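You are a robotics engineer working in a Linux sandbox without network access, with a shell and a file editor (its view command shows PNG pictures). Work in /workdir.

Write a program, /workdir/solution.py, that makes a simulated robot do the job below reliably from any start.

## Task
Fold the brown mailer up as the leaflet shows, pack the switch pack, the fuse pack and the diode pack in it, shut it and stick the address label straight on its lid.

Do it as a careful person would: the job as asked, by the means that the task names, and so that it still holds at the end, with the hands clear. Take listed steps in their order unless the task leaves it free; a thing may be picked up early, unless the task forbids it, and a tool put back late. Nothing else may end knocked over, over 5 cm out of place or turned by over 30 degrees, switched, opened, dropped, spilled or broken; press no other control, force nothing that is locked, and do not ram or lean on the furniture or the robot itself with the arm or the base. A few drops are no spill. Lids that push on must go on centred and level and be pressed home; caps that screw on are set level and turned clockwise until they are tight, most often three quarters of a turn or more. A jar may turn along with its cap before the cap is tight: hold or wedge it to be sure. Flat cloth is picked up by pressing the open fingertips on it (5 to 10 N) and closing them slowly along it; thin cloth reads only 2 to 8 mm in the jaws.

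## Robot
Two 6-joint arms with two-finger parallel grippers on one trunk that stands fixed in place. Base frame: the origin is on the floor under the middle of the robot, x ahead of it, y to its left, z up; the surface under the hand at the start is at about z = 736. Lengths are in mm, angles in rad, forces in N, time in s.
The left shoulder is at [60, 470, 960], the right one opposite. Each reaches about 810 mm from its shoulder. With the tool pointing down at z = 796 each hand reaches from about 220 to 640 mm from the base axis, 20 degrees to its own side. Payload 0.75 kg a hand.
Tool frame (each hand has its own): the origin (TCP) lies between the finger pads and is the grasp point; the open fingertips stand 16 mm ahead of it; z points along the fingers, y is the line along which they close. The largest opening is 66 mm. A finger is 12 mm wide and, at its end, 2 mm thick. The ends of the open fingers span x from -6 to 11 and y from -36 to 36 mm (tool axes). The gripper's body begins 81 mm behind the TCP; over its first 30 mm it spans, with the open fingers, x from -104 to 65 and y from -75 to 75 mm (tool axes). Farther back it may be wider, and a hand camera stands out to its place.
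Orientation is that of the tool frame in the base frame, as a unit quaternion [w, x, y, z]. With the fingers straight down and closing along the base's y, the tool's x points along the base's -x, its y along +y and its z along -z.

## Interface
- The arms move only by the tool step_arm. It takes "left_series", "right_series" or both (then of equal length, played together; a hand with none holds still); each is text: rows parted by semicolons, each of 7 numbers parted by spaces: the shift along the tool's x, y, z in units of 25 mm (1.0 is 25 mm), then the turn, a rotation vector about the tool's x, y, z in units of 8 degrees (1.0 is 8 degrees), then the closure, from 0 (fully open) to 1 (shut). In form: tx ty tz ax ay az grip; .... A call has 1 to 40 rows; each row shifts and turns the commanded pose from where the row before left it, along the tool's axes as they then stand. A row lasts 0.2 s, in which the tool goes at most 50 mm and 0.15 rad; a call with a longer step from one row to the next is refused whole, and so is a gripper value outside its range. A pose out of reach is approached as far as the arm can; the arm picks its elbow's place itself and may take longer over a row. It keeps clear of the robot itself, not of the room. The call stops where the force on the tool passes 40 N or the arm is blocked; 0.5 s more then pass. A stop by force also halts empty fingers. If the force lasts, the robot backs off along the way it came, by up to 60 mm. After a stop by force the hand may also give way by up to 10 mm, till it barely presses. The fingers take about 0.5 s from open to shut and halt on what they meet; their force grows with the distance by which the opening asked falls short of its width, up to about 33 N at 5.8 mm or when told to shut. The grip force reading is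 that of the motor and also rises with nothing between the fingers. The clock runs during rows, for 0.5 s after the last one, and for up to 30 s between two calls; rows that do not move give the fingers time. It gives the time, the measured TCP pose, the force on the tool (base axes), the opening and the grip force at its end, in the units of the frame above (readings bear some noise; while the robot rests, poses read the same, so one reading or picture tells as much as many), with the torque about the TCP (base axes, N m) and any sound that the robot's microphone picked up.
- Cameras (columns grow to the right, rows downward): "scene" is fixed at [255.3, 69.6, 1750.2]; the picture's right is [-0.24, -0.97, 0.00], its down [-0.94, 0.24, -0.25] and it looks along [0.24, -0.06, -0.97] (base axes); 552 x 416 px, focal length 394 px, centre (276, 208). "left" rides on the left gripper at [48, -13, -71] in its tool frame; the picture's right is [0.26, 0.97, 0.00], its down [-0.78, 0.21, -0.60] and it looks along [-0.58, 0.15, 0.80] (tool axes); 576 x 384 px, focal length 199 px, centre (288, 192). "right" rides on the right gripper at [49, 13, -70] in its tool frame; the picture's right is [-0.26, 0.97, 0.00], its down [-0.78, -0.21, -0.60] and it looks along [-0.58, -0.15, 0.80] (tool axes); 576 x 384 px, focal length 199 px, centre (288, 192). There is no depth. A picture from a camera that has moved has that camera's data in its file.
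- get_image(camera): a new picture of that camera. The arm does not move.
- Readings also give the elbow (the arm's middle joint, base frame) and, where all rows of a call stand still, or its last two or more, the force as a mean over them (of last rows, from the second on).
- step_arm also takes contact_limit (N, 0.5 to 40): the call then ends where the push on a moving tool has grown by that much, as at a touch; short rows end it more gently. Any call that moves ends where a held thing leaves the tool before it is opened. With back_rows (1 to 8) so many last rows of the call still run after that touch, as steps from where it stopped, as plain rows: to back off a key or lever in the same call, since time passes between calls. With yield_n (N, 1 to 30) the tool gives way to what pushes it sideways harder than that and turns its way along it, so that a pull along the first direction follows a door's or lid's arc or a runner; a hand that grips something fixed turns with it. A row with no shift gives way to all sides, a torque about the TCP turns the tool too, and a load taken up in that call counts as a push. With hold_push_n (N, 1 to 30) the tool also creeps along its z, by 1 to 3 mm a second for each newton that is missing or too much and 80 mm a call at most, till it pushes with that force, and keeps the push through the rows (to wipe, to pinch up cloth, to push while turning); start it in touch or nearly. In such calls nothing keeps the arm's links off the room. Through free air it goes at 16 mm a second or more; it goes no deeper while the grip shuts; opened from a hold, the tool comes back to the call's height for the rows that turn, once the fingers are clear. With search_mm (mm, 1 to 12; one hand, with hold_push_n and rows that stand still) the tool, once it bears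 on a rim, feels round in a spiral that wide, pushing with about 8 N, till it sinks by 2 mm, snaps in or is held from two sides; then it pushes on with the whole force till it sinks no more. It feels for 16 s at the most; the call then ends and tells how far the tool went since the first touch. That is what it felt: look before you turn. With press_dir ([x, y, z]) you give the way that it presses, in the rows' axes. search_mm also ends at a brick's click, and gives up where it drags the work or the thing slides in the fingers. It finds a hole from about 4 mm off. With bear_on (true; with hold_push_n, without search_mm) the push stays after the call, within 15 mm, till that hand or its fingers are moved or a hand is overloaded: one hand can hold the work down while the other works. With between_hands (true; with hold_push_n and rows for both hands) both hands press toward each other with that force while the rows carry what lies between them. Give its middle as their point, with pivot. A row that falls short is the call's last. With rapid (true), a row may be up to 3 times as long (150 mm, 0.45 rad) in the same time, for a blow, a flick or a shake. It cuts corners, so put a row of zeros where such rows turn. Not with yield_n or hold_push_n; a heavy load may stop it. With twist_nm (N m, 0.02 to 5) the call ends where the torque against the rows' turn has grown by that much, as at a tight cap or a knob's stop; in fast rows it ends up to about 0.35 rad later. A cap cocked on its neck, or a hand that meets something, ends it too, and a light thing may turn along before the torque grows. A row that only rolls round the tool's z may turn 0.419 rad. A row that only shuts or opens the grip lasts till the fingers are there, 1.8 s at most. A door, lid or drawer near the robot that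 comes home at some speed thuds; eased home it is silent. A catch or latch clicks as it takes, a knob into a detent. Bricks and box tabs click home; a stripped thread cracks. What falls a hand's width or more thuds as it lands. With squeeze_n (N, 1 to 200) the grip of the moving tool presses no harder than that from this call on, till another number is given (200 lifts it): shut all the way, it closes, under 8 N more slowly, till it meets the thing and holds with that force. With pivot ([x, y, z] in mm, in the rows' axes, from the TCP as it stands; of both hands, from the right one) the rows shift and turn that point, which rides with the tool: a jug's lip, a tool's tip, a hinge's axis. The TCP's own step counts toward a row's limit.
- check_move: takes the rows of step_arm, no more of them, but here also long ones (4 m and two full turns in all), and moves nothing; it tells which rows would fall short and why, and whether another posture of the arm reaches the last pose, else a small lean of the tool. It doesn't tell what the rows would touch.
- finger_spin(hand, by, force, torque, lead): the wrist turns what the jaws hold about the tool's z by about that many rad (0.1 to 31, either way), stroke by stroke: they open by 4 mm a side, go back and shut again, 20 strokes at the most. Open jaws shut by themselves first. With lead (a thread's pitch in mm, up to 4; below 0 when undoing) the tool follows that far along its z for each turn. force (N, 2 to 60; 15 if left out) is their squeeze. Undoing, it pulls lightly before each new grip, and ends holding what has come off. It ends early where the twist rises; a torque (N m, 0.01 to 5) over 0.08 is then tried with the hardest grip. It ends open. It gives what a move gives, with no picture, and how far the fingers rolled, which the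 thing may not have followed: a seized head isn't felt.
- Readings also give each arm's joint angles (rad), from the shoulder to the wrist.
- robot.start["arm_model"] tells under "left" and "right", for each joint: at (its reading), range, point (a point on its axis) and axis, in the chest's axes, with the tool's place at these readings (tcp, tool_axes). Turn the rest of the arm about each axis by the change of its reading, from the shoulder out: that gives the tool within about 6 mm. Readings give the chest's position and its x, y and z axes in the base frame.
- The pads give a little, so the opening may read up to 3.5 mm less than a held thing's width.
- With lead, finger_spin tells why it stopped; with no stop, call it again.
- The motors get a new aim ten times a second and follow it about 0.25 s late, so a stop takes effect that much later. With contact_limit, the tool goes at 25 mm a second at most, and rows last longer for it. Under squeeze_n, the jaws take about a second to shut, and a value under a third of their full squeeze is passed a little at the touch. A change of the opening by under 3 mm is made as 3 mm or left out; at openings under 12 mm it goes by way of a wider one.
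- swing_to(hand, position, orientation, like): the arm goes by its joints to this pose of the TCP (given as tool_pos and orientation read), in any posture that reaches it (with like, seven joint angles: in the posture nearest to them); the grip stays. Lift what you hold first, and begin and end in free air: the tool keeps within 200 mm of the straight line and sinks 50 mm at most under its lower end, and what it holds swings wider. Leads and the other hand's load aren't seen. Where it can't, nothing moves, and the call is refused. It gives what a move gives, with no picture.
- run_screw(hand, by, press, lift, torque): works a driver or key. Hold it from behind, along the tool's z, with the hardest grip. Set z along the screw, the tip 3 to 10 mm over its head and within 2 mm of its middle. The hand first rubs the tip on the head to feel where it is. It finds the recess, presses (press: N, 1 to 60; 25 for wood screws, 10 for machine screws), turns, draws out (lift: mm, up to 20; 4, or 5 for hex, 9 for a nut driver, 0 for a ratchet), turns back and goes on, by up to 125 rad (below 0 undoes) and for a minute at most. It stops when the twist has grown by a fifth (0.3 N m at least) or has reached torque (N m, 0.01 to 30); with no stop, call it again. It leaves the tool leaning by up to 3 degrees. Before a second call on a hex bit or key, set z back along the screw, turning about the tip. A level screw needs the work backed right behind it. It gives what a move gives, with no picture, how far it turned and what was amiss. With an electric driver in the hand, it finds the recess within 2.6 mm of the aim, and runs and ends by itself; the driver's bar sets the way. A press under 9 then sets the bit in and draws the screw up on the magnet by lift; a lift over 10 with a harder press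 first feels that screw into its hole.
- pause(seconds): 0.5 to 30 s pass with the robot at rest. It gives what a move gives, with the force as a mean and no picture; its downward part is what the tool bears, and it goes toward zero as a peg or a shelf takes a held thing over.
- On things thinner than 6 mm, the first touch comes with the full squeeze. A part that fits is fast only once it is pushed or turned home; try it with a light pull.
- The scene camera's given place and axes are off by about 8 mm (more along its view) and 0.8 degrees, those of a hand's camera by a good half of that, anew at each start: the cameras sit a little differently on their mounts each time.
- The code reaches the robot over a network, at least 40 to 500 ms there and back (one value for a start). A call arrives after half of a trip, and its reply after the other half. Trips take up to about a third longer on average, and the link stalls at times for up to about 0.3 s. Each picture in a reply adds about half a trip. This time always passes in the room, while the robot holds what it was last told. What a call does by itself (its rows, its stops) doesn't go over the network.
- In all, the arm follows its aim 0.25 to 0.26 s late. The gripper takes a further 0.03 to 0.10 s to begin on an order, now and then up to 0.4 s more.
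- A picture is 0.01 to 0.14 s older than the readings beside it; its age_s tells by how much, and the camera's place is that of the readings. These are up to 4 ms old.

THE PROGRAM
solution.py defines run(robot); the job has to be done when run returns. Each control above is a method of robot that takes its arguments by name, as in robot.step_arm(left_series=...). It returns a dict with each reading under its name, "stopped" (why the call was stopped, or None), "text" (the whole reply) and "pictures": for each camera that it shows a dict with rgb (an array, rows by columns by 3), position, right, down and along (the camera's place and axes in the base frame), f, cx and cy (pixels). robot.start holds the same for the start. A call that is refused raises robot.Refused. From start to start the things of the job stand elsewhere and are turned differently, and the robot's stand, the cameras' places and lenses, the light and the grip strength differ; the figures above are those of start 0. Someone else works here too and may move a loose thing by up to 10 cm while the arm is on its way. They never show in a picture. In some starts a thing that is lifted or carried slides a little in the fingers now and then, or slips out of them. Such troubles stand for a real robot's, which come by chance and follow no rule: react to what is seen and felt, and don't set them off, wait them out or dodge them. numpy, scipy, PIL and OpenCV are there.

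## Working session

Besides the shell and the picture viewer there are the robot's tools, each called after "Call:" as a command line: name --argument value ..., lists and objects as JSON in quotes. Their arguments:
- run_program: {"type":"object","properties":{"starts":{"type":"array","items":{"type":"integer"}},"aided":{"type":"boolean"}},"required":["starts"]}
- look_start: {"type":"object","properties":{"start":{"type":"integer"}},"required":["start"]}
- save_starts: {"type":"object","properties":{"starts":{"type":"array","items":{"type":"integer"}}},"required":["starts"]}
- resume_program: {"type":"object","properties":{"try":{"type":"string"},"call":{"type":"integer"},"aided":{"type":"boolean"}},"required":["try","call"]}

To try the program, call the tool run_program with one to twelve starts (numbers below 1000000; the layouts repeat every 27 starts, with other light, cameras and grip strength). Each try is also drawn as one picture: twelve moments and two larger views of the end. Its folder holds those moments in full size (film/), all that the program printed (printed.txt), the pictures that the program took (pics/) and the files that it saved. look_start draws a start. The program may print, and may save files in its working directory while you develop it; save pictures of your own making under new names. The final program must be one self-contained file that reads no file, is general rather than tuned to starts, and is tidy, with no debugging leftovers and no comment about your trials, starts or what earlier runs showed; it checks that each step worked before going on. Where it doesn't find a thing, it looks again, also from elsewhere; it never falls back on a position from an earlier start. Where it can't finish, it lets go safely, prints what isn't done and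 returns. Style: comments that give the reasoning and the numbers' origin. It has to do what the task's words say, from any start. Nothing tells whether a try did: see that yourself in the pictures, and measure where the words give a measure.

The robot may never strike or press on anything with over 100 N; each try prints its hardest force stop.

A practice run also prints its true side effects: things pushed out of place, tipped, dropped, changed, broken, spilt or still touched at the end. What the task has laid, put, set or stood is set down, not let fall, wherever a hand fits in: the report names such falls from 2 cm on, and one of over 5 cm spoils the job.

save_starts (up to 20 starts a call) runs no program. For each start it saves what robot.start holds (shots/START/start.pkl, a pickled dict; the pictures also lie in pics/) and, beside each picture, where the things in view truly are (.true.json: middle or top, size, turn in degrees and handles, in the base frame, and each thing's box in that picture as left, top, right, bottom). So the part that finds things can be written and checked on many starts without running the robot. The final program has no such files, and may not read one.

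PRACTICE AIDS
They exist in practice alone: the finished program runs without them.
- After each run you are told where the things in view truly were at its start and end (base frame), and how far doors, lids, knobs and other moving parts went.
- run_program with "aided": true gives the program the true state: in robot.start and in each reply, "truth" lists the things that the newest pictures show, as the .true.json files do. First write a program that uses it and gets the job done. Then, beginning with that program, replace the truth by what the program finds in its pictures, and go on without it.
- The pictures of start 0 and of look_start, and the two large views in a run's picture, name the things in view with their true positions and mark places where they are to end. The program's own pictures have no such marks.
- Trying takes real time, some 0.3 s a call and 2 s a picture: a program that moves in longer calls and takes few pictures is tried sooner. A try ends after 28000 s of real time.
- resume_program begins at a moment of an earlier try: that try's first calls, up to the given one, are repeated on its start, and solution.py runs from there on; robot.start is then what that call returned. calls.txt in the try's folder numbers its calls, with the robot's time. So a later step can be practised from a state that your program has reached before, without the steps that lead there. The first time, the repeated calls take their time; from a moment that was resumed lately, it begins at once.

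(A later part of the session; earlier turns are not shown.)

```bash
cd /workdir && ls runs/180_start252; cat > /tmp/m252.py <<'E'
import sys; sys.path.insert(0,'/workdir/dev'); from replay import *
f=glob.glob('/workdir/runs/180_start252/state_*')[0].split('runs/')[1][:-3]; b=bench(f); b.things={'label':b.things['label']}
arms=feed(b,'179_start252',731); v=b.rig.view()
s,b.mailer=search(v,TRAY.at(lying(380,-180,b.rig.table_z,-120)),200,range(-200,-40,4)); print(s,show(b.mailer))
print(b.look(*arms),show(b.mailer))
for n in PACKS:
    s,p=spot_closely(b.rig.view(arms[0]),n,ON_CARD,b.mailer.pose@pack_place(n)); p=inverse(b.mailer.pose)@p; print(n,round(s,2),p[:2,3].round(),round(yaw_of(p)))
E
python3 /tmp/m252.py
```

```text
calls.txt
film
film.png
log.pkl
log.txt
pics
printed.txt
solution.py
state_51.gz
0.3182188868522644 (390,-170)/-88 fw90 bw90 rbe90 rfe90 row90 rwt90 riw90 lbe90 lfe90 low90 lwt90 liw90
-75.65046191225898 (401,-175)/-76 fw90 bw90 rbe90 rfe90 row90 rwt90 riw90 lbe90 lfe90 low90 lwt90 liw90
switch pack 0.16 [-46.   3.] 82
fuse pack 0.53 [ 8. -4.] 89
diode pack 0.28 [46. -7.] 88
```

```bash
cd /workdir && python3 - <<'E'
s=open('dev/x_graft.py').read().split('def main')[0]
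s+='''def main(robot):
    b=graft(robot,'180_start252/state_51')
    for c in ('scene','left','right'): SPY.get_image(camera=c)
    m=SPY.truth.setdefault('brown mailer',SPY.truth.get('brown mailer inside')); log(m,astr(SPY.angles()))
    m.setdefault('centre',m.get('top')); m.setdefault('tilt',0)
    b.mailer=Mailer(lying(*m['centre'][:2],b.rig.table_z,m['yaw']),dict(TRAY.angles,**{k:v for k,v in SPY.angles().items() if k in('lid','tuck','left wing','right wing')}))
    b.things={'label':b.things['label']}; b.delivered=set(PACKS); b.latched=set(SIDES); b.cleared=True; b.want(None)
    b.look(*b.rig.arms); log([tpk(b,n) for n in PACKS])
    def stop(b): b.park(); b.look(); log('END',SPY.tstr()); raise GiveUp('stop')
    Job.lay_label=stop
    b.work()
'''
open('dev/x_graft2.py','w').write(s)
E
python3 build.py dev/aid.py dev/x_graft2.py
```

```text
(no output)
```

Call:
resume_program --try "179_start252" --call 706 --aided true

```text
start 252: the program crashed; ended at 1948 s after 213 calls; force stops 0; side effects: none; picture: runs/181_start252/film.png
truly, at the start (base frame, mm): brown mailer middle [379.0, -299.0, 747.0], turned 157.0 degrees; switch pack middle [401.0, 29.0, 754.0], turned 160.0 degrees; brown mailer inside top [377.0, -303.0, 749.0], turned 157.0 degrees; fuse pack middle [546.0, -18.0, 754.0], turned -43.0 degrees; diode pack middle [387.0, -66.0, 754.0], turned 131.0 degrees; address label middle [585.0, -59.0, 821.0], turned -107.0 degrees; brown mailer back wall middle [346.0, -375.0, 747.0], turned to -0.0 degrees (shut 90.0, open 0.0); brown mailer left outer wall middle [484.0, -345.0, 747.0], turned to -0.0 degrees (shut 90.0, open 0.0); brown mailer front wall middle [412.0, -223.0, 747.0], turned to 0.0 degrees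 (shut 90.0, open 0.0); brown mailer left back ear middle [440.0, -415.0, 747.0], turned to 0.0 degrees (shut 90.0, open 0.0); brown mailer left front ear middle [505.0, -265.0, 747.0], turned to -0.0 degrees (shut 90.0, open 0.0); brown mailer left wall top middle [516.0, -359.0, 747.0], turned to -0.0 degrees (shut 90.0, open 0.0); brown mailer right outer wall middle [273.0, -253.0, 747.0], turned to -0.0 degrees (shut 90.0, open 0.0); brown mailer right back ear middle [252.0, -333.0, 747.0], turned to 0.0 degrees (shut 90.0, open 0.0); brown mailer lid middle [313.0, -450.0, 747.0], turned to -0.0 degrees (shut 90.0, open 0.0); brown mailer right front ear middle [317.0, -183.0, 747.0], turned to -0.0 degrees (shut 90.0, open 0.0)
truly, at the end (base frame, mm): address label middle [585.0, -59.0, 821.0], turned -107.0 degrees; thumb screw middle [311.0, -775.0, 804.0], turned -104.0 degrees; case cover middle [300.0, -878.0, 805.0], turned -104.0 degrees; grip clip middle [355.0, -855.0, 789.0], turned -104.0 degrees; torch body middle [300.0, -878.0, 783.0], turned -104.0 degrees
truly, parts that move: brown mailer back wall turns from 90 (shut) to 0 (open) degrees: -0 at the start, -0 to 139.5 on the way, 91.2 at the end; brown mailer left outer wall turns from 90 (shut) to 0 (open) degrees: -0 at the start, -0 to 90.4 on the way, 89.6 at the end; brown mailer front wall turns from 90 (shut) to 0 (open) degrees: 0 at the start, -0.1 to 135.9 on the way, 89.2 at the end; brown mailer left back ear turns from 90 (shut) to 0 (open) degrees: 0 at the start, -1 to 141.9 on the way, 89.4 at the end; brown mailer left front ear turns from 90 (shut) to 0 (open) degrees: -0 at the start, -1.9 to 129.1 on the way, 89.4 at the end; brown mailer left wall top turns from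 90 (shut) to 0 (open) degrees: -0 at the start, -0.1 to 141.8 on the way, 94.8 at the end; brown mailer right outer wall turns from 90 (shut) to 0 (open) degrees: -0 at the start, -0 to 90.4 on the way, 89.6 at the end; brown mailer right back ear turns from 90 (shut) to 0 (open) degrees: 0 at the start, -6.8 to 142.1 on the way, 89.5 at the end
test
```

```bash
cd /workdir && cp /tmp/final_179.py solution.py; cat runs/181_start252/log.txt | grep -v " look \|SAVED" | sed 's/ERR[0-9]*\[[^]]*\]//g' | cut -c1-220
```

```text
6 1545s {'name': 'brown mailer', 'centre': [399.0, -175.0, 747.0], 'size': [166.0, 103.0, 3.0], 'yaw': 104.0, 'tilt': 0, 'foot_top_z': [746.0, 749.0]} F90 B90 Rt90 Ri89 LBe89 LFe89 Lo90 Lt86 Li94
9 1545s ['[-49,10,11]/87/0', '[-7,7,11]/89/0', '[44,1,11]/89/0']
15 1556s engage R@[-56,7,19] az-60 el65 r330 f0 L@[82,-15,66] az-30 el32 r135 f0
33 1583s DELIVER 9 centre seen[-48, 7]/88 [-49,10,11]/87/0  @15
38 1588s engage R@[-57,11,19] az-45 el65 r270 f0 L@[82,-15,66] az-30 el32 r135 f0
54 1612s DELIVER 33 centre seen[-49, 11]/83 [-48,9,11]/87/0 @38
59 1619s engage R@[-56,11,19] az-60 el65 r360 f0 L@[82,-15,66] az-30 el43 r135 f0
76 1644s DELIVER 54 centre seen[-48, 11]/87 [-47,9,11]/87/0 @59
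81 1649s engage R@[-54,7,19] az-60 el65 r330 f0 L@[82,-15,66] az-30 el32 r135 f0
98 1674s DELIVER 76 centre seen[-46, 7]/88 [-43,9,11]/87/0 @81
98 1674s best_for (400.0,-20.0)/-90.0
108 1709s tow R@[28,-94,2] az-90 el0 r270 f0(400.0,-20.0)/-90.0
114 1722s engage R@[112,175,0] az20 el0 r270 f40 L@[-55,-94,2] az-90 el0 r90 f0
134 1764s FOLD 98 R wing t @114 > Rw91
138 1776s engage L@[-112,175,0] az160 el0 r90 f40 R@[28,-94,2] az-90 el0 r270 f0
157 1818s FOLD 134 L wing @138 > Lw92
157 1818s best_for (440.0,-120.0)/-120.0
170 1852s tow R@[-28,-94,2] az-78 el0 r270 f0(440.0,-120.0)/-120.0
175 1863s engage R@[0,250,2] az90 el0 r90 f0
187 1891s FOLD 157 crease tuck flap t @175 > tuck45
191 1900s engage R@[30,214,0] az70 el0 r90 f0 L@[-82,-36,66] az-150 el43 r225 f0
211 1938s FOLD 187 shut lid @191 > lid91 tuck88 Lt95 Li85
213 1947s END M[443, -133, 748]/-123/0 F89 B91 lid91 tuck88 RBe90 RFe89 Ro90 Rt95 Ri84 Rw91 LBe89 LFe89 Lo90 Lt95 Li85 Lw92
213 1947s stop:3201 < work:2973 < main:3203 < run:3120 GiveUp('stop')
```

```bash
cd /workdir && cat > /tmp/n3.py <<'E'
import sys; sys.path.insert(0,'/workdir/dev'); from replay import *
np.set_printoptions(suppress=True,precision=1,linewidth=200)
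for run,lo,hi in (('181_start252',15,98),('153_start160',687,703)):
    f=open(f'/workdir/runs/{run}/log.pkl','rb'); print(run)
    while True:
        try: e=pickle.load(f)
        except EOFError: break
        if e['call']!='step_arm' or not lo<e['n']<hi: continue
        sent,q,sense,push,zero,trim,foot,mount=e['cmd']['right']; M=inverse(e['mailer'][0]); S=SHOULDER['right']
        rep=pose_of(Rotation.from_quat(np.roll(e['right_orientation'],-1)).as_matrix(),np.array(e['right_tool_pos']))
        t=apply(M@foot@forward(S,backward(S,rep)+zero),TIP); c=apply(M@foot@forward(S,q),TIP)
        if c[2]<22: print(e['n'],t,c,rotate(M,push),rotate(M,np.array(e['right_wrist_force'])))
E
python3 /tmp/n3.py; python3 - <<'E'
s=open('/workdir/dev/x_graft2.py').read()
s=s.split('    def stop(b)')[0]+'''    nudge0=nudge_pack; path0=Job.path
    def path(b,part,keys):
        if len(keys)>2 and keys[0].push.any():
            a=part.arm; t0=tipm(b,a); b.rig.move(path0(b,part,keys[:1])); log('slid',t0,tipm(b,a),apply(inverse(b.mailer.pose)@a.tool(a.q),TIP),fm(b,a)); keys=keys[1:]
        return path0(b,part,keys)
    Job.path=path
    for _ in range(2):
        if not b.centred: b.centre_packs(); log([tpk(b,n) for n in PACKS])
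'''
open('/workdir/dev/x_graft3.py','w').write(s)
E
```

```text
181_start252
27 [-57.3  11.4  22.1] [-57.3  11.7  21.1] [ 0.  0. -7.] [ 0.8 -3.5 10. ]
48 [-58.4  12.5  19. ] [-58.2  11.6  19.6] [ 0.  0. -7.] [ 1.5 -0.8  9.8]
49 [-58.4  12.4  19. ] [-58.2  11.6  19. ] [ 0.  0. -7.] [ 1.7 -2.  10.2]
70 [-59.   15.8  21.4] [-58.1  14.4  21. ] [ 0.  0. -7.] [-3.3  6.4 10.2]
71 [-58.9  15.8  21.5] [-58.1  14.4  21.4] [ 0.  0. -7.] [-4.5 10.9  5. ]
92 [-56.1  13.2  21.6] [-55.3  11.7  21.1] [ 0.  0. -7.] [ 0.9 -1.4 11.4]
93 [-56.1  13.3  21.6] [-55.3  11.7  21.6] [ 0.  0. -7.] [-0.1  1.9  6.1]
153_start160
697 [-59.5   3.3  18.9] [-60.    3.2  19.5] [ 0.  0. -7.] [-0.2  4.7  8. ]
698 [-59.5   3.3  18.8] [-60.    3.2  18.9] [ 0.  0. -7.] [-0.4  4.3  8.1]
```

```bash
cd /workdir && grep -n "excess + 6" src/80_fetching.py && sed -i 's/nudge_pack(pose, excess + 6)/nudge_pack(pose, excess + 12)/' src/80_fetching.py && python3 build.py dev/aid.py dev/x_graft3.py
```

```text
231:                self.perform(self.engage(nudge_pack(pose, excess + 6)))
```

Call:
resume_program --try "179_start252" --call 706 --aided true

```text
start 252: the program crashed; ended at 1616 s after 53 calls; force stops 0; side effects: none; picture: runs/182_start252/film.png
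truly, at the start (base frame, mm): brown mailer middle [379.0, -299.0, 747.0], turned 157.0 degrees; switch pack middle [401.0, 29.0, 754.0], turned 160.0 degrees; brown mailer inside top [377.0, -303.0, 749.0], turned 157.0 degrees; fuse pack middle [546.0, -18.0, 754.0], turned -43.0 degrees; diode pack middle [387.0, -66.0, 754.0], turned 131.0 degrees; address label middle [585.0, -59.0, 821.0], turned -107.0 degrees; brown mailer back wall middle [346.0, -375.0, 747.0], turned to -0.0 degrees (shut 90.0, open 0.0); brown mailer left outer wall middle [484.0, -345.0, 747.0], turned to -0.0 degrees (shut 90.0, open 0.0); brown mailer front wall middle [412.0, -223.0, 747.0], turned to 0.0 degrees (shut 90.0, open 0.0); brown mailer left back ear middle [440.0, -415.0, 747.0], turned to 0.0 degrees (shut 90.0, open 0.0); brown mailer left front ear middle [505.0, -265.0, 747.0], turned to -0.0 degrees (shut 90.0, open 0.0); brown mailer left wall top middle [516.0, -359.0, 747.0], turned to -0.0 degrees (shut 90.0, open 0.0); brown mailer right outer wall middle [273.0, -253.0, 747.0], turned to -0.0 degrees (shut 90.0, open 0.0); brown mailer right back ear middle [252.0, -333.0, 747.0], turned to 0.0 degrees (shut 90.0, open 0.0); brown mailer lid middle [313.0, -450.0, 747.0], turned to -0.0 degrees (shut 90.0, open 0.0); brown mailer right front ear middle [317.0, -183.0, 747.0], turned to -0.0 degrees (shut 90.0, open 0.0)
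truly, at the end (base frame, mm): brown mailer middle [399.0, -175.0, 747.0], turned 104.0 degrees; switch pack middle [402.0, -220.0, 757.0], turned 11.0 degrees; brown mailer inside top [395.0, -176.0, 749.0], turned 104.0 degrees; fuse pack middle [397.0, -183.0, 757.0], turned -168.0 degrees; diode pack middle [390.0, -133.0, 757.0], turned 13.0 degrees; address label middle [585.0, -59.0, 821.0], turned -107.0 degrees; brown mailer right wall top middle [379.0, -97.0, 810.0], turned to 94.7 degrees (shut 90.0, open 0.0); brown mailer lid middle [348.0, -188.0, 860.0], turned to -0.5 degrees (shut 90.0, open 0.0); brown mailer right lid wing middle [325.0, -96.0, 860.0], turned to 0.2 degrees (shut 90.0, open 0.0); brown mailer left wall top middle [419.0, -253.0, 811.0], turned to 85.8 degrees (shut 90.0, open 0.0); brown mailer right outer wall middle [379.0, -94.0, 779.0], turned to 89.6 degrees (shut 90.0, open 0.0); brown mailer right inner wall middle [380.0, -101.0, 779.0], turned to 84.6 degrees (shut 90.0, open 0.0); brown mailer left lid wing middle [371.0, -280.0, 860.0], turned to -1.2 degrees (shut 90.0, open 0.0); brown mailer tuck flap middle [348.0, -188.0, 938.0], turned to 0.0 degrees (shut 90.0, open 0.0); brown mailer right back ear middle [351.0, -105.0, 778.0], turned to 89.4 degrees (shut 90.0, open 0.0); brown mailer left inner wall middle [418.0, -249.0, 780.0], turned to 93.5 degrees (shut 90.0, open 0.0)
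truly, parts that move: brown mailer back wall turns from 90 (shut) to 0 (open) degrees: -0 at the start, -0 to 89.8 on the way, 89.8 at the end; brown mailer left outer wall turns from 90 (shut) to 0 (open) degrees: -0 at the start, -0 to 89.6 on the way, 89.6 at the end; brown mailer front wall turns from 90 (shut) to 0 (open) degrees: 0 at the start, 0 to 89.6 on the way, 89.6 at the end; brown mailer left back ear turns from 90 (shut) to 0 (open) degrees: 0 at the start, 0 to 89.4 on the way, 89.4 at the end; brown mailer left front ear turns from 90 (shut) to 0 (open) degrees: -0 at the start, -0 to 89.4 on the way, 89.4 at the end; brown mailer left wall top turns from 90 (shut) to 0 (open) degrees: -0 at the start, -0 to 85.8 on the way, 85.8 at the end; brown mailer right outer wall turns from 90 (shut) to 0 (open) degrees: -0 at the start, -0 to 89.7 on the way, 89.6 at the end; brown mailer right back ear turns from 90 (shut) to 0 (open) degrees: 0 at the start, 0 to 89.5 on the way, 89.4 at the end
test
```

```bash
cd /workdir && cp /tmp/final_179.py solution.py; cat runs/182_start252/log.txt | grep -v " look \|SAVED" | sed 's/ERR[0-9]*\[[^]]*\]//g' | cut -c1-220 | tail -n +2
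```

```text
9 1545s ['[-50,9,11]/87/0', '[-7,6,11]/89/0', '[44,1,11]/89/0']
15 1558s engage R@[-57,7,19] az-45 el65 r270 f0 L@[82,-15,66] az-30 el32 r135 f0
27 1578s slid [-57.5   8.6  19.1] [-39.6   9.7  19.3] [-41.5   8.3  19.5] [-7.  8.  6.]
32 1583s DELIVER 9 centre seen[-49, 7]/87 [-50,9,11]/87/0  @15
32 1583s ['[-47,9,11]/87/0', '[-8,6,11]/89/0', '[44,0,11]/89/0']
37 1590s engage R@[-55,10,19] az-60 el65 r360 f0 L@[82,-15,66] az-30 el32 r135 f0
48 1610s slid [-56.1  14.6  21.6] [-40.6  13.2  21.7] [-42.2  14.2  21.6] [-9. 11.  7.]
53 1614s DELIVER 32 centre seen[-47, 10]/86 [-47,9,11]/87/0  @37
53 1614s ['[-43,10,11]/87/0', '[-6,6,11]/88/0', '[44,0,11]/89/0']
```

```bash
cd /workdir && python3 - <<'E'
p='src/80_fetching.py'; s=open(p).read()
a='''                self.perform(self.engage(nudge_pack(pose, excess + 12)))
'''
assert s.count(a)==1
open(p,'w').write(s.replace(a,'''                # The fingertip may slip, so it goes on by half of the 24 mm that the packs leave between the wings.
'''+a))
E
python3 build.py final; awk 'length>120' solution.py | wc -l; diff /tmp/final_179.py solution.py; python3 -c "import solution; print(solution.run)"; grep -nE "open\(|truth|pickle|SPY" solution.py; cp solution.py /tmp/final_183.py; cp solution.py v/final_183.py; cp -r src /tmp/src_183
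```

```text
0
2505c2505,2507
<     ways = all_ways([pose[:3, 3] - 8 * inward], ALL_ROUND[::2], (60, 70, 80), ALL_ROUND[::3])
---
>     # So near a wall few ways leave the hand room, so they have to be finely graded.
>     spots = [pose[:3, 3] - 8 * inward + y * Y for y in (0, -7)]
>     ways = all_ways(spots, range(-165, 0, 15), range(60, 81, 5), ALL_ROUND[::2])
2795c2797,2798
<                 self.perform(self.engage(nudge_pack(pose, excess + 6)))
---
>                 # The fingertip may slip, so it goes on by half of the 24 mm that the packs leave between the wings.
>                 self.perform(self.engage(nudge_pack(pose, excess + 12)))
<function run at 0x7ffbaef14cc0>
```

Call:
run_program --starts '[237,238,239,240,241,242,243,244,245,246,247,248]'

```text
start 237: the program ran to its end; ended at 1688 s after 728 calls; force stops 1, the hardest at 40 N; side effects: none; picture: runs/183_start237/film.png
truly, at the start (base frame, mm): brown mailer middle [437.0, -137.0, 741.0], turned 144.0 degrees; switch pack middle [385.0, 100.0, 747.0], turned 16.0 degrees; brown mailer inside top [434.0, -140.0, 742.0], turned 144.0 degrees; fuse pack middle [352.0, 211.0, 747.0], turned -13.0 degrees; diode pack middle [265.0, 87.0, 747.0], turned -39.0 degrees; address label middle [541.0, 95.0, 815.0], turned -114.0 degrees; brown mailer right front ear middle [402.0, -10.0, 741.0], turned to -0.0 degrees (shut 90.0, open 0.0); brown mailer right inner wall middle [289.0, -28.0, 741.0], turned to -0.0 degrees (shut 90.0, open 0.0); brown mailer right wall top middle [316.0, -48.0, 741.0], turned to -0.0 degrees (shut 90.0, open 0.0); brown mailer right outer wall middle [344.0, -69.0, 741.0], turned to -0.0 degrees (shut 90.0, open 0.0); brown mailer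 right back ear middle [306.0, -142.0, 741.0], turned to 0.0 degrees (shut 90.0, open 0.0); label feeder middle [596.0, 70.0, 777.0], turned -114.0 degrees; brown mailer right lid wing middle [263.0, -213.0, 741.0], turned to 0.0 degrees (shut 90.0, open 0.0); brown mailer front wall middle [486.0, -70.0, 741.0], turned to 0.0 degrees (shut 90.0, open 0.0); brown mailer back wall middle [388.0, -204.0, 741.0], turned to -0.0 degrees (shut 90.0, open 0.0); brown mailer lid middle [339.0, -269.0, 741.0], turned to -0.0 degrees (shut 90.0, open 0.0)
truly, at the end (base frame, mm): address label middle [439.0, -149.0, 804.0], turned -132.0 degrees; thumb screw middle [349.0, -621.0, 798.0], turned -98.0 degrees; case cover middle [348.0, -724.0, 799.0], turned -98.0 degrees; thumb screw middle [328.0, -762.0, 798.0], turned -98.0 degrees; grip clip middle [400.0, -695.0, 783.0], turned -98.0 degrees; torch body middle [348.0, -724.0, 776.0], turned -98.0 degrees; scrap tray middle [182.0, -898.0, 752.0], turned -98.0 degrees; dead battery middle [379.0, -933.0, 754.0], turned -92.0 degrees; leaflet middle [634.0, -772.0, 872.0], turned -98.0 degrees
truly, parts that move: brown mailer right front ear turns from 90 (shut) to 0 (open) degrees: -0 at the start, -2.6 to 128.6 on the way, 89.4 at the end; brown mailer right inner wall turns from 90 (shut) to 0 (open) degrees: -0 at the start, -0 to 99 on the way, 95.8 at the end; brown mailer right wall top turns from 90 (shut) to 0 (open) degrees: -0 at the start, -0.1 to 140.5 on the way, 83.5 at the end; brown mailer right outer wall turns from 90 (shut) to 0 (open) degrees: -0 at the start, -0 to 90.4 on the way, 89.6 at the end; brown mailer right back ear turns from 90 (shut) to 0 (open) degrees: 0 at the start, -7.3 to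 141.4 on the way, 89.5 at the end; brown mailer right lid wing turns from 90 (shut) to 0 (open) degrees: 0 at the start, 0 to 161.1 on the way, 91.5 at the end; brown mailer front wall turns from 90 (shut) to 0 (open) degrees: 0 at the start, 0 to 136.6 on the way, 89.2 at the end; brown mailer back wall turns from 90 (shut) to 0 (open) degrees: -0 at the start, -0 to 139.8 on the way, 91.2 at the end
While trying to fold the right back ear: a move was cut short (stopped in row 10 (left hand): the force on the tool passed ).
The mailer is packed, shut and labelled.
The label is 0 degrees off straight.

start 238: the program ran to its end; ended at 2104 s after 1061 calls; force stops 0; side effects: none; picture: runs/183_start238/film.png
truly, at the start (base frame, mm): brown mailer middle [358.0, -180.0, 735.0], turned -52.0 degrees; switch pack middle [293.0, 75.0, 742.0], turned -25.0 degrees; brown mailer inside top [362.0, -177.0, 737.0], turned -52.0 degrees; fuse pack middle [444.0, 155.0, 742.0], turned 133.0 degrees; diode pack middle [285.0, 176.0, 742.0], turned 164.0 degrees; address label middle [537.0, 183.0, 809.0], turned -72.0 degrees; brown mailer left outer wall middle [288.0, -89.0, 735.0], turned to -0.0 degrees (shut 90.0, open 0.0); brown mailer left back ear middle [360.0, -49.0, 735.0], turned to 0.0 degrees (shut 90.0, open 0.0); brown mailer back wall middle [424.0, -129.0, 735.0], turned to -0.0 degrees (shut 90.0, open 0.0); brown mailer left wall top middle [267.0, -61.0, 735.0], turned to -0.0 degrees (shut 90.0, open 0.0); brown mailer left front ear middle [231.0, -149.0, 735.0], turned to -0.0 degrees (shut 90.0, open 0.0); brown mailer front wall middle [293.0, -230.0, 735.0], turned to 0.0 degrees (shut 90.0, open 0.0); brown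 mailer left inner wall middle [246.0, -34.0, 735.0], turned to -0.0 degrees (shut 90.0, open 0.0); brown mailer left lid wing middle [430.0, -4.0, 735.0], turned to 0.0 degrees (shut 90.0, open 0.0); brown mailer lid middle [489.0, -79.0, 735.0], turned to -0.0 degrees (shut 90.0, open 0.0); brown mailer right outer wall middle [429.0, -271.0, 735.0], turned to -0.0 degrees (shut 90.0, open 0.0)
truly, at the end (base frame, mm): address label middle [392.0, -57.0, 798.0], turned -67.0 degrees; thumb screw middle [507.0, -731.0, 792.0], turned -87.0 degrees; case cover middle [519.0, -690.0, 793.0], turned -87.0 degrees; torch body middle [519.0, -690.0, 771.0], turned -87.0 degrees; scrap tray middle [391.0, -894.0, 746.0], turned -87.0 degrees
truly, parts that move: brown mailer left outer wall turns from 90 (shut) to 0 (open) degrees: -0 at the start, -0 to 90.4 on the way, 89.6 at the end; brown mailer left back ear turns from 90 (shut) to 0 (open) degrees: 0 at the start, -1 to 141.1 on the way, 89.5 at the end; brown mailer back wall turns from 90 (shut) to 0 (open) degrees: -0 at the start, -0 to 139 on the way, 91.2 at the end; brown mailer left wall top turns from 90 (shut) to 0 (open) degrees: -0 at the start, -0.1 to 148.1 on the way, 94.8 at the end; brown mailer left front ear turns from 90 (shut) to 0 (open) degrees: -0 at the start, -1.1 to 132.9 on the way, 89.4 at the end; brown mailer front wall turns from 90 (shut) to 0 (open) degrees: 0 at the start, 0 to 135 on the way, 89.2 at the end; brown mailer left inner wall turns from 90 (shut) to 0 (open) degrees: -0 at the start, -0 to 94.6 on the way, 84.5 at the end; brown mailer left lid wing turns from 90 (shut) to 0 (open) degrees: 0 at the start, -2.6 to 158.3 on the way, 93.9 at the end
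While trying to shut the lid: it has not worked.
The mailer is packed, shut and labelled.
The label is 1 degrees off straight.

start 239: the program ran to its end; ended at 1963 s after 977 calls; force stops 0; side effects: wp box on the floor; picture: runs/183_start239/film.png
truly, at the start (base frame, mm): brown mailer middle [607.0, -180.0, 751.0], turned -66.0 degrees; switch pack middle [385.0, 97.0, 757.0], turned 58.0 degrees; brown mailer inside top [610.0, -178.0, 752.0], turned -66.0 degrees; fuse pack middle [453.0, 189.0, 757.0], turned -57.0 degrees; diode pack middle [383.0, -25.0, 757.0], turned 25.0 degrees; address label middle [527.0, 185.0, 824.0], turned -72.0 degrees; brown mailer left front ear middle [490.0, -120.0, 751.0], turned to -0.0 degrees (shut 90.0, open 0.0); brown mailer front wall middle [531.0, -214.0, 751.0], turned to 0.0 degrees (shut 90.0, open 0.0); brown mailer left wall top middle [545.0, -43.0, 751.0], turned to -0.0 degrees (shut 90.0, open 0.0); brown mailer left inner wall middle [531.0, -12.0, 751.0], turned to -0.0 degrees (shut 90.0, open 0.0); brown mailer left outer wall middle [559.0, -75.0, 751.0], turned to -0.0 degrees (shut 90.0, open 0.0); label feeder middle [584.0, 204.0, 787.0], turned -72.0 degrees; brown mailer right front ear middle [575.0, -307.0, 751.0], turned to -0.0 degrees (shut 90.0, open 0.0); brown mailer left back ear middle [639.0, -53.0, 751.0], turned to 0.0 degrees (shut 90.0, open 0.0); brown mailer back wall middle [682.0, -145.0, 751.0], turned to -0.0 degrees (shut 90.0, open 0.0); brown mailer right outer wall middle [654.0, -284.0, 751.0], turned to -0.0 degrees (shut 90.0, open 0.0)
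truly, at the end (base frame, mm): brown mailer middle [-6.0, -457.0, 11.0], turned -95.0 degrees; switch pack middle [385.0, 97.0, 757.0], turned 58.0 degrees; brown mailer inside top [-2.0, -457.0, 12.0], turned -95.0 degrees; fuse pack middle [453.0, 189.0, 757.0], turned -57.0 degrees; diode pack middle [470.0, 100.0, 757.0], turned 39.0 degrees; address label middle [527.0, 185.0, 824.0], turned -72.0 degrees; label feeder middle [584.0, 204.0, 787.0], turned -72.0 degrees
truly, parts that move: brown mailer left front ear turns from 90 (shut) to 0 (open) degrees: -0 at the start, -1.1 to -0 on the way, -1 at the end; brown mailer front wall turns from 90 (shut) to 0 (open) degrees: 0 at the start, 0 to 134.9 on the way, 77.5 at the end; brown mailer left wall top turns from 90 (shut) to 0 (open) degrees: -0 at the start, -0.1 to -0 on the way, -0 at the end; brown mailer left inner wall turns from 90 (shut) to 0 (open) degrees: -0 at the start, -0 to 0.1 on the way, 0 at the end; brown mailer left outer wall turns from 90 (shut) to 0 (open) degrees: -0 at the start, -0 to 1 on the way, 0.1 at the end; brown mailer right front ear turns from 90 (shut) to 0 (open) degrees: -0 at the start, -1.2 to 130.7 on the way, 83.9 at the end; brown mailer left back ear turns from 90 (shut) to 0 (open) degrees: 0 at the start, -1 to 0.4 on the way, -0.9 at the end; brown mailer back wall turns from 90 (shut) to 0 (open) degrees: -0 at the start, -0 to 139.1 on the way, 68.8 at the end
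While trying to roll the right side in: the mailer has changed its shape.
While trying to roll the right side in: the mailer does not look as expected.
While trying to press the right side home: the mailer does not get to where it can be worked on.
While trying to press the right side home: there is no free place on the table where the arms can do this.
While trying to press the right side home: the mailer has changed its shape.
While trying to lay the blank down: the mailer does not get to where it can be worked on.
While trying to press the right side home: there is no free place on the table where the arms can do this.
While trying to lay the blank down: the mailer does not get to where it can be worked on.
While trying to press the right side home: the mailer does not get to where it can be worked on.
While trying to lay the blank down: the mailer has changed its shape.
While trying to lay the blank down: the mailer has changed its shape.
While trying to lay the blank down: the mailer does not look as expected.
While trying to lay the blank down: the mailer does not get to where it can be worked on.
While trying to lay the blank down: the mailer has changed its shape.
While getting clear: the right arm cannot follow a line.
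While getting clear: the right arm cannot follow a line.
While getting clear: the right arm cannot follow a line.
While getting clear: the right arm cannot follow a line.
Giving up: the hands cannot get clear.
While getting clear: the right arm cannot follow a line.
While getting clear: the right arm cannot follow a line.
While getting clear: the left arm cannot follow a line.
While getting clear: the left arm cannot follow a line.
While finishing: the hands cannot get clear.
Not done: lay the blank down, press the right side home, roll the left side in, press the left side home, pack the switch pack, pack the fuse pack, pack the diode pack, centre the packs, open the lid again, crease the tuck flap, shut the lid, lay the label on, press the label down.

start 240: the program ran to its end; ended at 1635 s after 785 calls; force stops 1, the hardest at 40 N; side effects: none; picture: runs/183_start240/film.png
truly, at the start (base frame, mm): brown mailer middle [523.0, -245.0, 747.0], turned 139.0 degrees; switch pack middle [522.0, 187.0, 754.0], turned -177.0 degrees; brown mailer inside top [521.0, -248.0, 749.0], turned 139.0 degrees; fuse pack middle [413.0, 64.0, 754.0], turned 73.0 degrees; diode pack middle [382.0, 140.0, 754.0], turned -83.0 degrees; address label middle [657.0, 103.0, 821.0], turned -71.0 degrees; brown mailer right wall top middle [410.0, -147.0, 747.0], turned to -0.0 degrees (shut 90.0, open 0.0); brown mailer right inner wall middle [384.0, -125.0, 747.0], turned to -0.0 degrees (shut 90.0, open 0.0); brown mailer right outer wall middle [436.0, -169.0, 747.0], turned to -0.0 degrees (shut 90.0, open 0.0); brown mailer right back ear middle [392.0, -239.0, 747.0], turned to 0.0 degrees (shut 90.0, open 0.0); brown mailer right front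 ear middle [499.0, -116.0, 747.0], turned to -0.0 degrees (shut 90.0, open 0.0); brown mailer right lid wing middle [344.0, -307.0, 747.0], turned to 0.0 degrees (shut 90.0, open 0.0); brown mailer back wall middle [469.0, -308.0, 747.0], turned to -0.0 degrees (shut 90.0, open 0.0); brown mailer front wall middle [577.0, -182.0, 747.0], turned to 0.0 degrees (shut 90.0, open 0.0); brown mailer lid middle [416.0, -369.0, 747.0], turned to -0.0 degrees (shut 90.0, open 0.0); brown mailer tuck flap middle [365.0, -428.0, 747.0], turned to -0.0 degrees (shut 90.0, open 0.0)
truly, at the end (base frame, mm): address label middle [447.0, -60.0, 810.0], turned -130.0 degrees; thumb screw middle [632.0, -647.0, 804.0], turned -85.0 degrees; case cover middle [655.0, -747.0, 805.0], turned -85.0 degrees
truly, parts that move: brown mailer right wall top turns from 90 (shut) to 0 (open) degrees: -0 at the start, -0.1 to 140.6 on the way, 81.4 at the end; brown mailer right inner wall turns from 90 (shut) to 0 (open) degrees: -0 at the start, -0 to 106.3 on the way, 97.9 at the end; brown mailer right outer wall turns from 90 (shut) to 0 (open) degrees: -0 at the start, -0 to 90.4 on the way, 89.6 at the end; brown mailer right back ear turns from 90 (shut) to 0 (open) degrees: 0 at the start, -6.7 to 143 on the way, 89.5 at the end; brown mailer right front ear turns from 90 (shut) to 0 (open) degrees: -0 at the start, -1.6 to 125 on the way, 89.5 at the end; brown mailer right lid wing turns from 90 (shut) to 0 (open) degrees: 0 at the start, -0.1 to 162.5 on the way, 92 at the end; brown mailer back wall turns from 90 (shut) to 0 (open) degrees: -0 at the start, -0 to 139.2 on the way, 91.2 at the end; brown mailer front wall turns from 90 (shut) to 0 (open) degrees: 0 at the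 start, -0.1 to 135.7 on the way, 89.2 at the end
While trying to fold the left wing: it has not worked.
While trying to shut the lid: a move was cut short (stopped in row 36 (right hand): the force on the tool passed).
The mailer is packed, shut and labelled.
The label is 0 degrees off straight.

start 241: the program ran to its end; ended at 1847 s after 819 calls; force stops 0; side effects: none; picture: runs/183_start241/film.png
truly, at the start (base frame, mm): brown mailer middle [262.0, -189.0, 742.0], turned -125.0 degrees; switch pack middle [292.0, 118.0, 748.0], turned 124.0 degrees; brown mailer inside top [265.0, -191.0, 743.0], turned -125.0 degrees; fuse pack middle [269.0, 33.0, 748.0], turned -149.0 degrees; diode pack middle [483.0, -74.0, 748.0], turned 64.0 degrees; address label middle [424.0, 85.0, 815.0], turned -111.0 degrees; brown mailer lid middle [396.0, -284.0, 742.0], turned to -0.0 degrees (shut 90.0, open 0.0); brown mailer tuck flap middle [460.0, -328.0, 742.0], turned to -0.0 degrees (shut 90.0, open 0.0); brown mailer right lid wing middle [341.0, -361.0, 742.0], turned to 0.0 degrees (shut 90.0, open 0.0); brown mailer back wall middle [330.0, -237.0, 742.0], turned to -0.0 degrees (shut 90.0, open 0.0); brown mailer left lid wing middle [451.0, -206.0, 742.0], turned to 0.0 degrees (shut 90.0, open 0.0); brown mailer right back ear middle [269.0, -320.0, 742.0], turned to 0.0 degrees (shut 90.0, open 0.0); brown mailer left back ear middle [387.0, -152.0, 742.0], turned to 0.0 degrees (shut 90.0, open 0.0); leaflet middle [688.0, -389.0, 873.0], turned -98.0 degrees; brown mailer right outer wall middle [196.0, -283.0, 742.0], turned to -0.0 degrees (shut 90.0, open 0.0); brown mailer right wall top middle [176.0, -312.0, 742.0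], turned to -0.0 degrees (shut 90.0, open 0.0)
truly, at the end (base frame, mm): address label middle [359.0, -217.0, 804.0], turned -130.0 degrees; thumb screw middle [293.0, -696.0, 799.0], turned -100.0 degrees; case cover middle [289.0, -799.0, 800.0], turned -100.0 degrees; grip clip middle [342.0, -772.0, 783.0], turned -100.0 degrees; thumb screw middle [268.0, -836.0, 799.0], turned -100.0 degrees; torch body middle [289.0, -799.0, 777.0], turned -100.0 degrees; leaflet middle [573.0, -855.0, 873.0], turned -100.0 degrees; brown mailer right wall top middle [317.0, -263.0, 805.0], turned to 86.0 degrees (shut 90.0, open 0.0); brown mailer right outer wall middle [315.0, -266.0, 773.0], turned to 89.6 degrees (shut 90.0, open 0.0); brown mailer right lid wing middle [324.0, -258.0, 779.0], turned to 91.3 degrees (shut 90.0, open 0.0); brown mailer right inner wall middle [320.0, -260.0, 774.0], turned to 93.3 degrees (shut 90.0, open 0.0)
truly, parts that move: brown mailer lid turns from 90 (shut) to 0 (open) degrees: -0 at the start, -1.9 to 91.5 on the way, 91.5 at the end; brown mailer tuck flap turns from 90 (shut) to 0 (open) degrees: -0 at the start, -0.1 to 88.2 on the way, 88.1 at the end; brown mailer right lid wing turns from 90 (shut) to 0 (open) degrees: 0 at the start, -0.1 to 160.4 on the way, 91.3 at the end; brown mailer back wall turns from 90 (shut) to 0 (open) degrees: -0 at the start, -0 to 139.8 on the way, 91.2 at the end; brown mailer left lid wing turns from 90 (shut) to 0 (open) degrees: 0 at the start, -3 to 159.3 on the way, 90.3 at the end; brown mailer right back ear turns from 90 (shut) to 0 (open) degrees: 0 at the start, -7.3 to 141.5 on the way, 89.5 at the end; brown mailer left back ear turns from 90 (shut) to 0 (open) degrees: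 0 at the start, -1 to 142.3 on the way, 89.4 at the end; brown mailer right outer wall turns from 90 (shut) to 0 (open) degrees: -0 at the start, -0 to 90.3 on the way, 89.6 at the end
While trying to roll the right side in: there is no free place on the table where the arms can do this.
The mailer is packed, shut and labelled.
The label is 0 degrees off straight.

start 242: the program ran to its end; ended at 2147 s after 916 calls; force stops 1, the hardest at 40 N; side effects: none; picture: runs/183_start242/film.png
truly, at the start (base frame, mm): brown mailer middle [393.0, -179.0, 743.0], turned 62.0 degrees; switch pack middle [274.0, 100.0, 749.0], turned -16.0 degrees; brown mailer inside top [389.0, -177.0, 744.0], turned 62.0 degrees; fuse pack middle [387.0, 74.0, 749.0], turned 133.0 degrees; diode pack middle [295.0, 185.0, 749.0], turned 109.0 degrees; address label middle [459.0, 171.0, 817.0], turned -86.0 degrees; brown mailer right outer wall middle [447.0, -78.0, 743.0], turned to -0.0 degrees (shut 90.0, open 0.0); brown mailer back wall middle [319.0, -140.0, 743.0], turned to -0.0 degrees (shut 90.0, open 0.0); brown mailer right back ear middle [369.0, -50.0, 743.0], turned to 0.0 degrees (shut 90.0, open 0.0); brown mailer right wall top middle [463.0, -47.0, 743.0], turned to -0.0 degrees (shut 90.0, open 0.0); brown mailer front wall middle [466.0, -218.0, 743.0], turned to 0.0 degrees (shut 90.0, open 0.0); brown mailer right front ear middle [513.0, -127.0, 743.0], turned to -0.0 degrees (shut 90.0, open 0.0); brown mailer right inner wall middle [479.0, -17.0, 743.0], turned to -0.0 degrees (shut 90.0, open 0.0); brown mailer lid middle [248.0, -102.0, 743.0], turned to -0.0 degrees (shut 90.0, open 0.0); brown mailer right lid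 wing middle [292.0, -18.0, 743.0], turned to 0.0 degrees (shut 90.0, open 0.0); brown mailer left back ear middle [273.0, -232.0, 743.0], turned to 0.0 degrees (shut 90.0, open 0.0)
truly, at the end (base frame, mm): address label middle [367.0, -136.0, 805.0], turned -140.0 degrees; thumb screw middle [469.0, -600.0, 800.0], turned -85.0 degrees; thumb screw middle [482.0, -741.0, 800.0], turned -85.0 degrees; case cover middle [493.0, -700.0, 801.0], turned -85.0 degrees; torch body middle [493.0, -700.0, 778.0], turned -85.0 degrees; grip clip middle [537.0, -660.0, 785.0], turned -85.0 degrees; scrap tray middle [372.0, -908.0, 754.0], turned -85.0 degrees; label feeder middle [519.0, 176.0, 779.0], turned -86.0 degrees
truly, parts that move: brown mailer right outer wall turns from 90 (shut) to 0 (open) degrees: -0 at the start, -0 to 90.4 on the way, 89.6 at the end; brown mailer back wall turns from 90 (shut) to 0 (open) degrees: -0 at the start, -0 to 140.4 on the way, 91.2 at the end; brown mailer right back ear turns from 90 (shut) to 0 (open) degrees: 0 at the start, -0.9 to 144.6 on the way, 89.4 at the end; brown mailer right wall top turns from 90 (shut) to 0 (open) degrees: -0 at the start, -6.9 to 99.1 on the way, 82.3 at the end; brown mailer front wall turns from 90 (shut) to 0 (open) degrees: 0 at the start, 0 to 136.9 on the way, 88.9 at the end; brown mailer right front ear turns from 90 (shut) to 0 (open) degrees: -0 at the start, -69.8 to -0 on the way, -67 at the end; brown mailer right inner wall turns from 90 (shut) to 0 (open) degrees: -0 at the start, -5.9 to 107.6 on the way, 97 at the end; brown mailer lid turns from 90 (shut) to 0 (open) degrees: -0 at the start, -3.6 to 91.5 on the way, 91.5 at the end
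While trying to fold the back wall: the mailer does not look as expected.
While trying to fold the right back ear: there is no free place on the table where the arms can do this.
While trying to fold the right back ear: there is no free place on the table where the arms can do this.
While trying to fold the right back ear: there is no free place on the table where the arms can do this.
While trying to fold the right back ear: the mailer has changed its shape.
While trying to fold the right back ear: the mailer has changed its shape.
While trying to crease the right wall top: a move was cut short (stopped in row 18 (right hand): the force on the tool passed).
While trying to lay the blank down: the mailer has changed its shape.
While trying to lay the blank down: the mailer has changed its shape.
While trying to lay the blank down: the mailer has changed its shape.
While trying to lay the blank down: it has not worked.
While trying to lay the blank down: it has not worked.
While trying to lay the blank down: it has not worked.
While trying to roll the right side in: it has not worked.
While trying to crease the right wall top: it has not worked.
While trying to roll the right side in: it has not worked.
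The mailer is packed, shut and labelled.
The label is 0 degrees off straight.

start 243: the program ran to its end; ended at 1493 s after 683 calls; force stops 0; side effects: none; picture: runs/183_start243/film.png
truly, at the start (base frame, mm): brown mailer middle [406.0, -111.0, 739.0], turned -129.0 degrees; switch pack middle [404.0, 105.0, 746.0], turned 121.0 degrees; brown mailer inside top [409.0, -113.0, 741.0], turned -129.0 degrees; fuse pack middle [424.0, 185.0, 746.0], turned -158.0 degrees; diode pack middle [598.0, 109.0, 746.0], turned -28.0 degrees; address label middle [674.0, 129.0, 813.0], turned -113.0 degrees; brown mailer right front ear middle [279.0, -140.0, 739.0], turned to -0.0 degrees (shut 90.0, open 0.0); brown mailer front wall middle [342.0, -59.0, 739.0], turned to 0.0 degrees (shut 90.0, open 0.0); brown mailer right outer wall middle [334.0, -200.0, 739.0], turned to -0.0 degrees (shut 90.0, open 0.0); brown mailer right wall top middle [312.0, -228.0, 739.0], turned to -0.0 degrees (shut 90.0, open 0.0); brown mailer left front ear middle [407.0, 20.0, 739.0], turned to -0.0 degrees (shut 90.0, open 0.0); brown mailer right inner wall middle [291.0, -254.0, 739.0], turned to -0.0 degrees (shut 90.0, open 0.0); brown mailer right back ear middle [405.0, -242.0, 739.0], turned to 0.0 degrees (shut 90.0, open 0.0); brown mailer left outer wall middle [479.0, -21.0, 739.0], turned to -0.0 degrees (shut 90.0, open 0.0); brown mailer back wall middle [471.0, -163.0, 739.0], turned to -0.0 degrees (shut 90.0, open 0.0); brown mailer left wall top middle [501.0, 6.0, 739.0], turned to -0.0 degrees (shut 90.0, open 0.0)
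truly, at the end (base frame, mm): address label middle [457.0, -114.0, 802.0], turned -129.0 degrees; thumb screw middle [447.0, -608.0, 796.0], turned -99.0 degrees; thumb screw middle [425.0, -748.0, 796.0], turned -99.0 degrees; case cover middle [446.0, -710.0, 797.0], turned -99.0 degrees; torch body middle [446.0, -710.0, 775.0], turned -99.0 degrees; grip clip middle [498.0, -683.0, 781.0], turned -99.0 degrees; scrap tray middle [277.0, -882.0, 750.0], turned -99.0 degrees; dead battery middle [473.0, -920.0, 753.0], turned -93.0 degrees
truly, parts that move: brown mailer right front ear turns from 90 (shut) to 0 (open) degrees: -0 at the start, -2.4 to 128.2 on the way, 89.4 at the end; brown mailer front wall turns from 90 (shut) to 0 (open) degrees: 0 at the start, -0.1 to 136.4 on the way, 89.2 at the end; brown mailer right outer wall turns from 90 (shut) to 0 (open) degrees: -0 at the start, -0 to 90.3 on the way, 89.6 at the end; brown mailer right wall top turns from 90 (shut) to 0 (open) degrees: -0 at the start, -0 to 139.1 on the way, 85.9 at the end; brown mailer left front ear turns from 90 (shut) to 0 (open) degrees: -0 at the start, -2.4 to 133.5 on the way, 89.4 at the end; brown mailer right inner wall turns from 90 (shut) to 0 (open) degrees: -0 at the start, -0 to 97.3 on the way, 93.4 at the end; brown mailer right back ear turns from 90 (shut) to 0 (open) degrees: 0 at the start, -1 to 146.8 on the way, 89.5 at the end; brown mailer left outer wall turns from 90 (shut) to 0 (open) degrees: -0 at the start, -0 to 90.4 on the way, 89.6 at the end
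The mailer is packed, shut and labelled.
The label is 0 degrees off straight.

start 244: the program ran to its end; ended at 1638 s after 770 calls; force stops 0; side effects: none; picture: runs/183_start244/film.png
truly, at the start (base frame, mm): brown mailer middle [359.0, -201.0, 736.0], turned -116.0 degrees; switch pack middle [248.0, 161.0, 742.0], turned -8.0 degrees; brown mailer inside top [363.0, -202.0, 737.0], turned -116.0 degrees; fuse pack middle [252.0, -14.0, 742.0], turned -22.0 degrees; diode pack middle [378.0, 100.0, 742.0], turned -116.0 degrees; address label middle [458.0, 163.0, 810.0], turned -57.0 degrees; brown mailer back wall middle [434.0, -237.0, 736.0], turned to -0.0 degrees (shut 90.0, open 0.0); brown mailer right back ear middle [388.0, -328.0, 736.0], turned to 0.0 degrees (shut 90.0, open 0.0); brown mailer right outer wall middle [309.0, -304.0, 736.0], turned to -0.0 degrees (shut 90.0, open 0.0); brown mailer left back ear middle [477.0, -144.0, 736.0], turned to 0.0 degrees (shut 90.0, open 0.0); brown mailer lid middle [507.0, -272.0, 736.0], turned to -0.0 degrees (shut 90.0, open 0.0); brown mailer front wall middle [284.0, -165.0, 736.0], turned to 0.0 degrees (shut 90.0, open 0.0); brown mailer left outer wall middle [409.0, -97.0, 736.0], turned to -0.0 degrees (shut 90.0, open 0.0); brown mailer right wall top middle [294.0, -336.0, 736.0], turned to -0.0 degrees (shut 90.0, open 0.0); label feeder middle [509.0, 195.0, 772.0], turned -57.0 degrees; brown mailer right lid wing middle [466.0, -358.0, 736.0], turned to 0.0 degrees (shut 90.0, open 0.0)
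truly, at the end (base frame, mm): address label middle [358.0, -185.0, 798.0], turned 39.0 degrees; thumb screw middle [462.0, -595.0, 793.0], turned -82.0 degrees; thumb screw middle [481.0, -736.0, 793.0], turned -82.0 degrees; case cover middle [490.0, -694.0, 794.0], turned -82.0 degrees; torch body middle [490.0, -694.0, 771.0], turned -82.0 degrees; grip clip middle [532.0, -652.0, 778.0], turned -82.0 degrees; label feeder middle [509.0, 195.0, 772.0], turned -57.0 degrees; scrap tray middle [378.0, -907.0, 747.0], turned -82.0 degrees
truly, parts that move: brown mailer back wall turns from 90 (shut) to 0 (open) degrees: -0 at the start, -0 to 139.5 on the way, 91.2 at the end; brown mailer right back ear turns from 90 (shut) to 0 (open) degrees: 0 at the start, -6.7 to 141.9 on the way, 89.5 at the end; brown mailer right outer wall turns from 90 (shut) to 0 (open) degrees: -0 at the start, -0 to 90.4 on the way, 89.6 at the end; brown mailer left back ear turns from 90 (shut) to 0 (open) degrees: 0 at the start, -0.9 to 141.8 on the way, 89.4 at the end; brown mailer lid turns from 90 (shut) to 0 (open) degrees: -0 at the start, -3.5 to 91.5 on the way, 91.5 at the end; brown mailer front wall turns from 90 (shut) to 0 (open) degrees: 0 at the start, 0 to 137.3 on the way, 89.2 at the end; brown mailer left outer wall turns from 90 (shut) to 0 (open) degrees: -0 at the start, -0 to 90.4 on the way, 89.6 at the end; brown mailer right wall top turns from 90 (shut) to 0 (open) degrees: -0 at the start, -0.1 to 145.2 on the way, 84.9 at the end
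While trying to press the lid home: it has not worked.
The mailer is packed, shut and labelled.
The label is 0 degrees off straight.

start 245: the program ran to its end; ended at 1543 s after 724 calls; force stops 0; side effects: none; picture: runs/183_start245/film.png
truly, at the start (base frame, mm): brown mailer middle [273.0, -153.0, 736.0], turned -86.0 degrees; switch pack middle [357.0, 121.0, 743.0], turned 167.0 degrees; brown mailer inside top [277.0, -153.0, 738.0], turned -86.0 degrees; fuse pack middle [450.0, 117.0, 743.0], turned 154.0 degrees; diode pack middle [280.0, 157.0, 743.0], turned -176.0 degrees; address label middle [525.0, 108.0, 810.0], turned -88.0 degrees; brown mailer back wall middle [356.0, -147.0, 736.0], turned to -0.0 degrees (shut 90.0, open 0.0); brown mailer left back ear middle [347.0, -45.0, 736.0], turned to 0.0 degrees (shut 90.0, open 0.0); brown mailer lid middle [437.0, -140.0, 736.0], turned to -0.0 degrees (shut 90.0, open 0.0); brown mailer left outer wall middle [264.0, -38.0, 736.0], turned to -0.0 degrees (shut 90.0, open 0.0); brown mailer left inner wall middle [259.0, 30.0, 736.0], turned to -0.0 degrees (shut 90.0, open 0.0); brown mailer right back ear middle [362.0, -249.0, 736.0], turned to 0.0 degrees (shut 90.0, open 0.0); brown mailer left lid wing middle [430.0, -46.0, 736.0], turned to 0.0 degrees (shut 90.0, open 0.0); brown mailer left wall top middle [262.0, -4.0, 736.0], turned to -0.0 degrees (shut 90.0, open 0.0); brown mailer front wall middle [191.0, -160.0, 736.0], turned to 0.0 degrees (shut 90.0, open 0.0); brown mailer right outer wall middle [282.0, -268.0, 736.0], turned to -0.0 degrees (shut 90.0, open 0.0)
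truly, at the end (base frame, mm): address label middle [394.0, -147.0, 799.0], turned -143.0 degrees; thumb screw middle [262.0, -579.0, 793.0], turned -104.0 degrees; case cover middle [251.0, -682.0, 794.0], turned -104.0 degrees; thumb screw middle [228.0, -717.0, 793.0], turned -104.0 degrees; grip clip middle [306.0, -658.0, 778.0], turned -104.0 degrees; torch body middle [251.0, -682.0, 771.0], turned -104.0 degrees; leaflet middle [531.0, -757.0, 867.0], turned -104.0 degrees; scrap tray middle [69.0, -839.0, 747.0], turned -104.0 degrees
truly, parts that move: brown mailer back wall turns from 90 (shut) to 0 (open) degrees: -0 at the start, -0 to 139.4 on the way, 91.2 at the end; brown mailer left back ear turns from 90 (shut) to 0 (open) degrees: 0 at the start, -6.7 to 143.3 on the way, 89.4 at the end; brown mailer lid turns from 90 (shut) to 0 (open) degrees: -0 at the start, -2.1 to 91.5 on the way, 91.5 at the end; brown mailer left outer wall turns from 90 (shut) to 0 (open) degrees: -0 at the start, -0 to 90.4 on the way, 89.6 at the end; brown mailer left inner wall turns from 90 (shut) to 0 (open) degrees: -0 at the start, -0 to 94.1 on the way, 84.5 at the end; brown mailer right back ear turns from 90 (shut) to 0 (open) degrees: 0 at the start, -1 to 145.7 on the way, 89.5 at the end; brown mailer left lid wing turns from 90 (shut) to 0 (open) degrees: 0 at the start, -3.4 to 161.4 on the way, 91.4 at the end; brown mailer left wall top turns from 90 (shut) to 0 (open) degrees: -0 at the start, -0 to 150 on the way, 94.9 at the end
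While trying to pack the diode pack: the fingers have not closed squarely on the diode pack.
The mailer is packed, shut and labelled.
The label is 0 degrees off straight.

start 246: the program ran to its end; ended at 1326 s after 654 calls; force stops 0; side effects: none; picture: runs/183_start246/film.png
truly, at the start (base frame, mm): brown mailer middle [414.0, -147.0, 750.0], turned 127.0 degrees; switch pack middle [336.0, 190.0, 756.0], turned -71.0 degrees; brown mailer inside top [411.0, -150.0, 751.0], turned 127.0 degrees; fuse pack middle [350.0, 86.0, 756.0], turned -93.0 degrees; diode pack middle [471.0, 111.0, 756.0], turned 143.0 degrees; address label middle [534.0, 97.0, 823.0], turned -92.0 degrees; brown mailer right back ear middle [288.0, -115.0, 750.0], turned to 0.0 degrees (shut 90.0, open 0.0); brown mailer back wall middle [348.0, -197.0, 750.0], turned to -0.0 degrees (shut 90.0, open 0.0); brown mailer right lid wing middle [226.0, -171.0, 750.0], turned to 0.0 degrees (shut 90.0, open 0.0); brown mailer right outer wall middle [345.0, -56.0, 750.0], turned to -0.0 degrees (shut 90.0, open 0.0); brown mailer lid middle [283.0, -247.0, 750.0], turned to -0.0 degrees (shut 90.0, open 0.0); brown mailer right wall top middle [324.0, -28.0, 750.0], turned to -0.0 degrees (shut 90.0, open 0.0); brown mailer right inner wall middle [303.0, -1.0, 750.0], turned to -0.0 degrees (shut 90.0, open 0.0); brown mailer left back ear middle [411.0, -278.0, 750.0], turned to 0.0 degrees (shut 90.0, open 0.0); brown mailer right front ear middle [418.0, -16.0, 750.0], turned to -0.0 degrees (shut 90.0, open 0.0); brown mailer front wall middle [480.0, -97.0, 750.0], turned to 0.0 degrees (shut 90.0, open 0.0)
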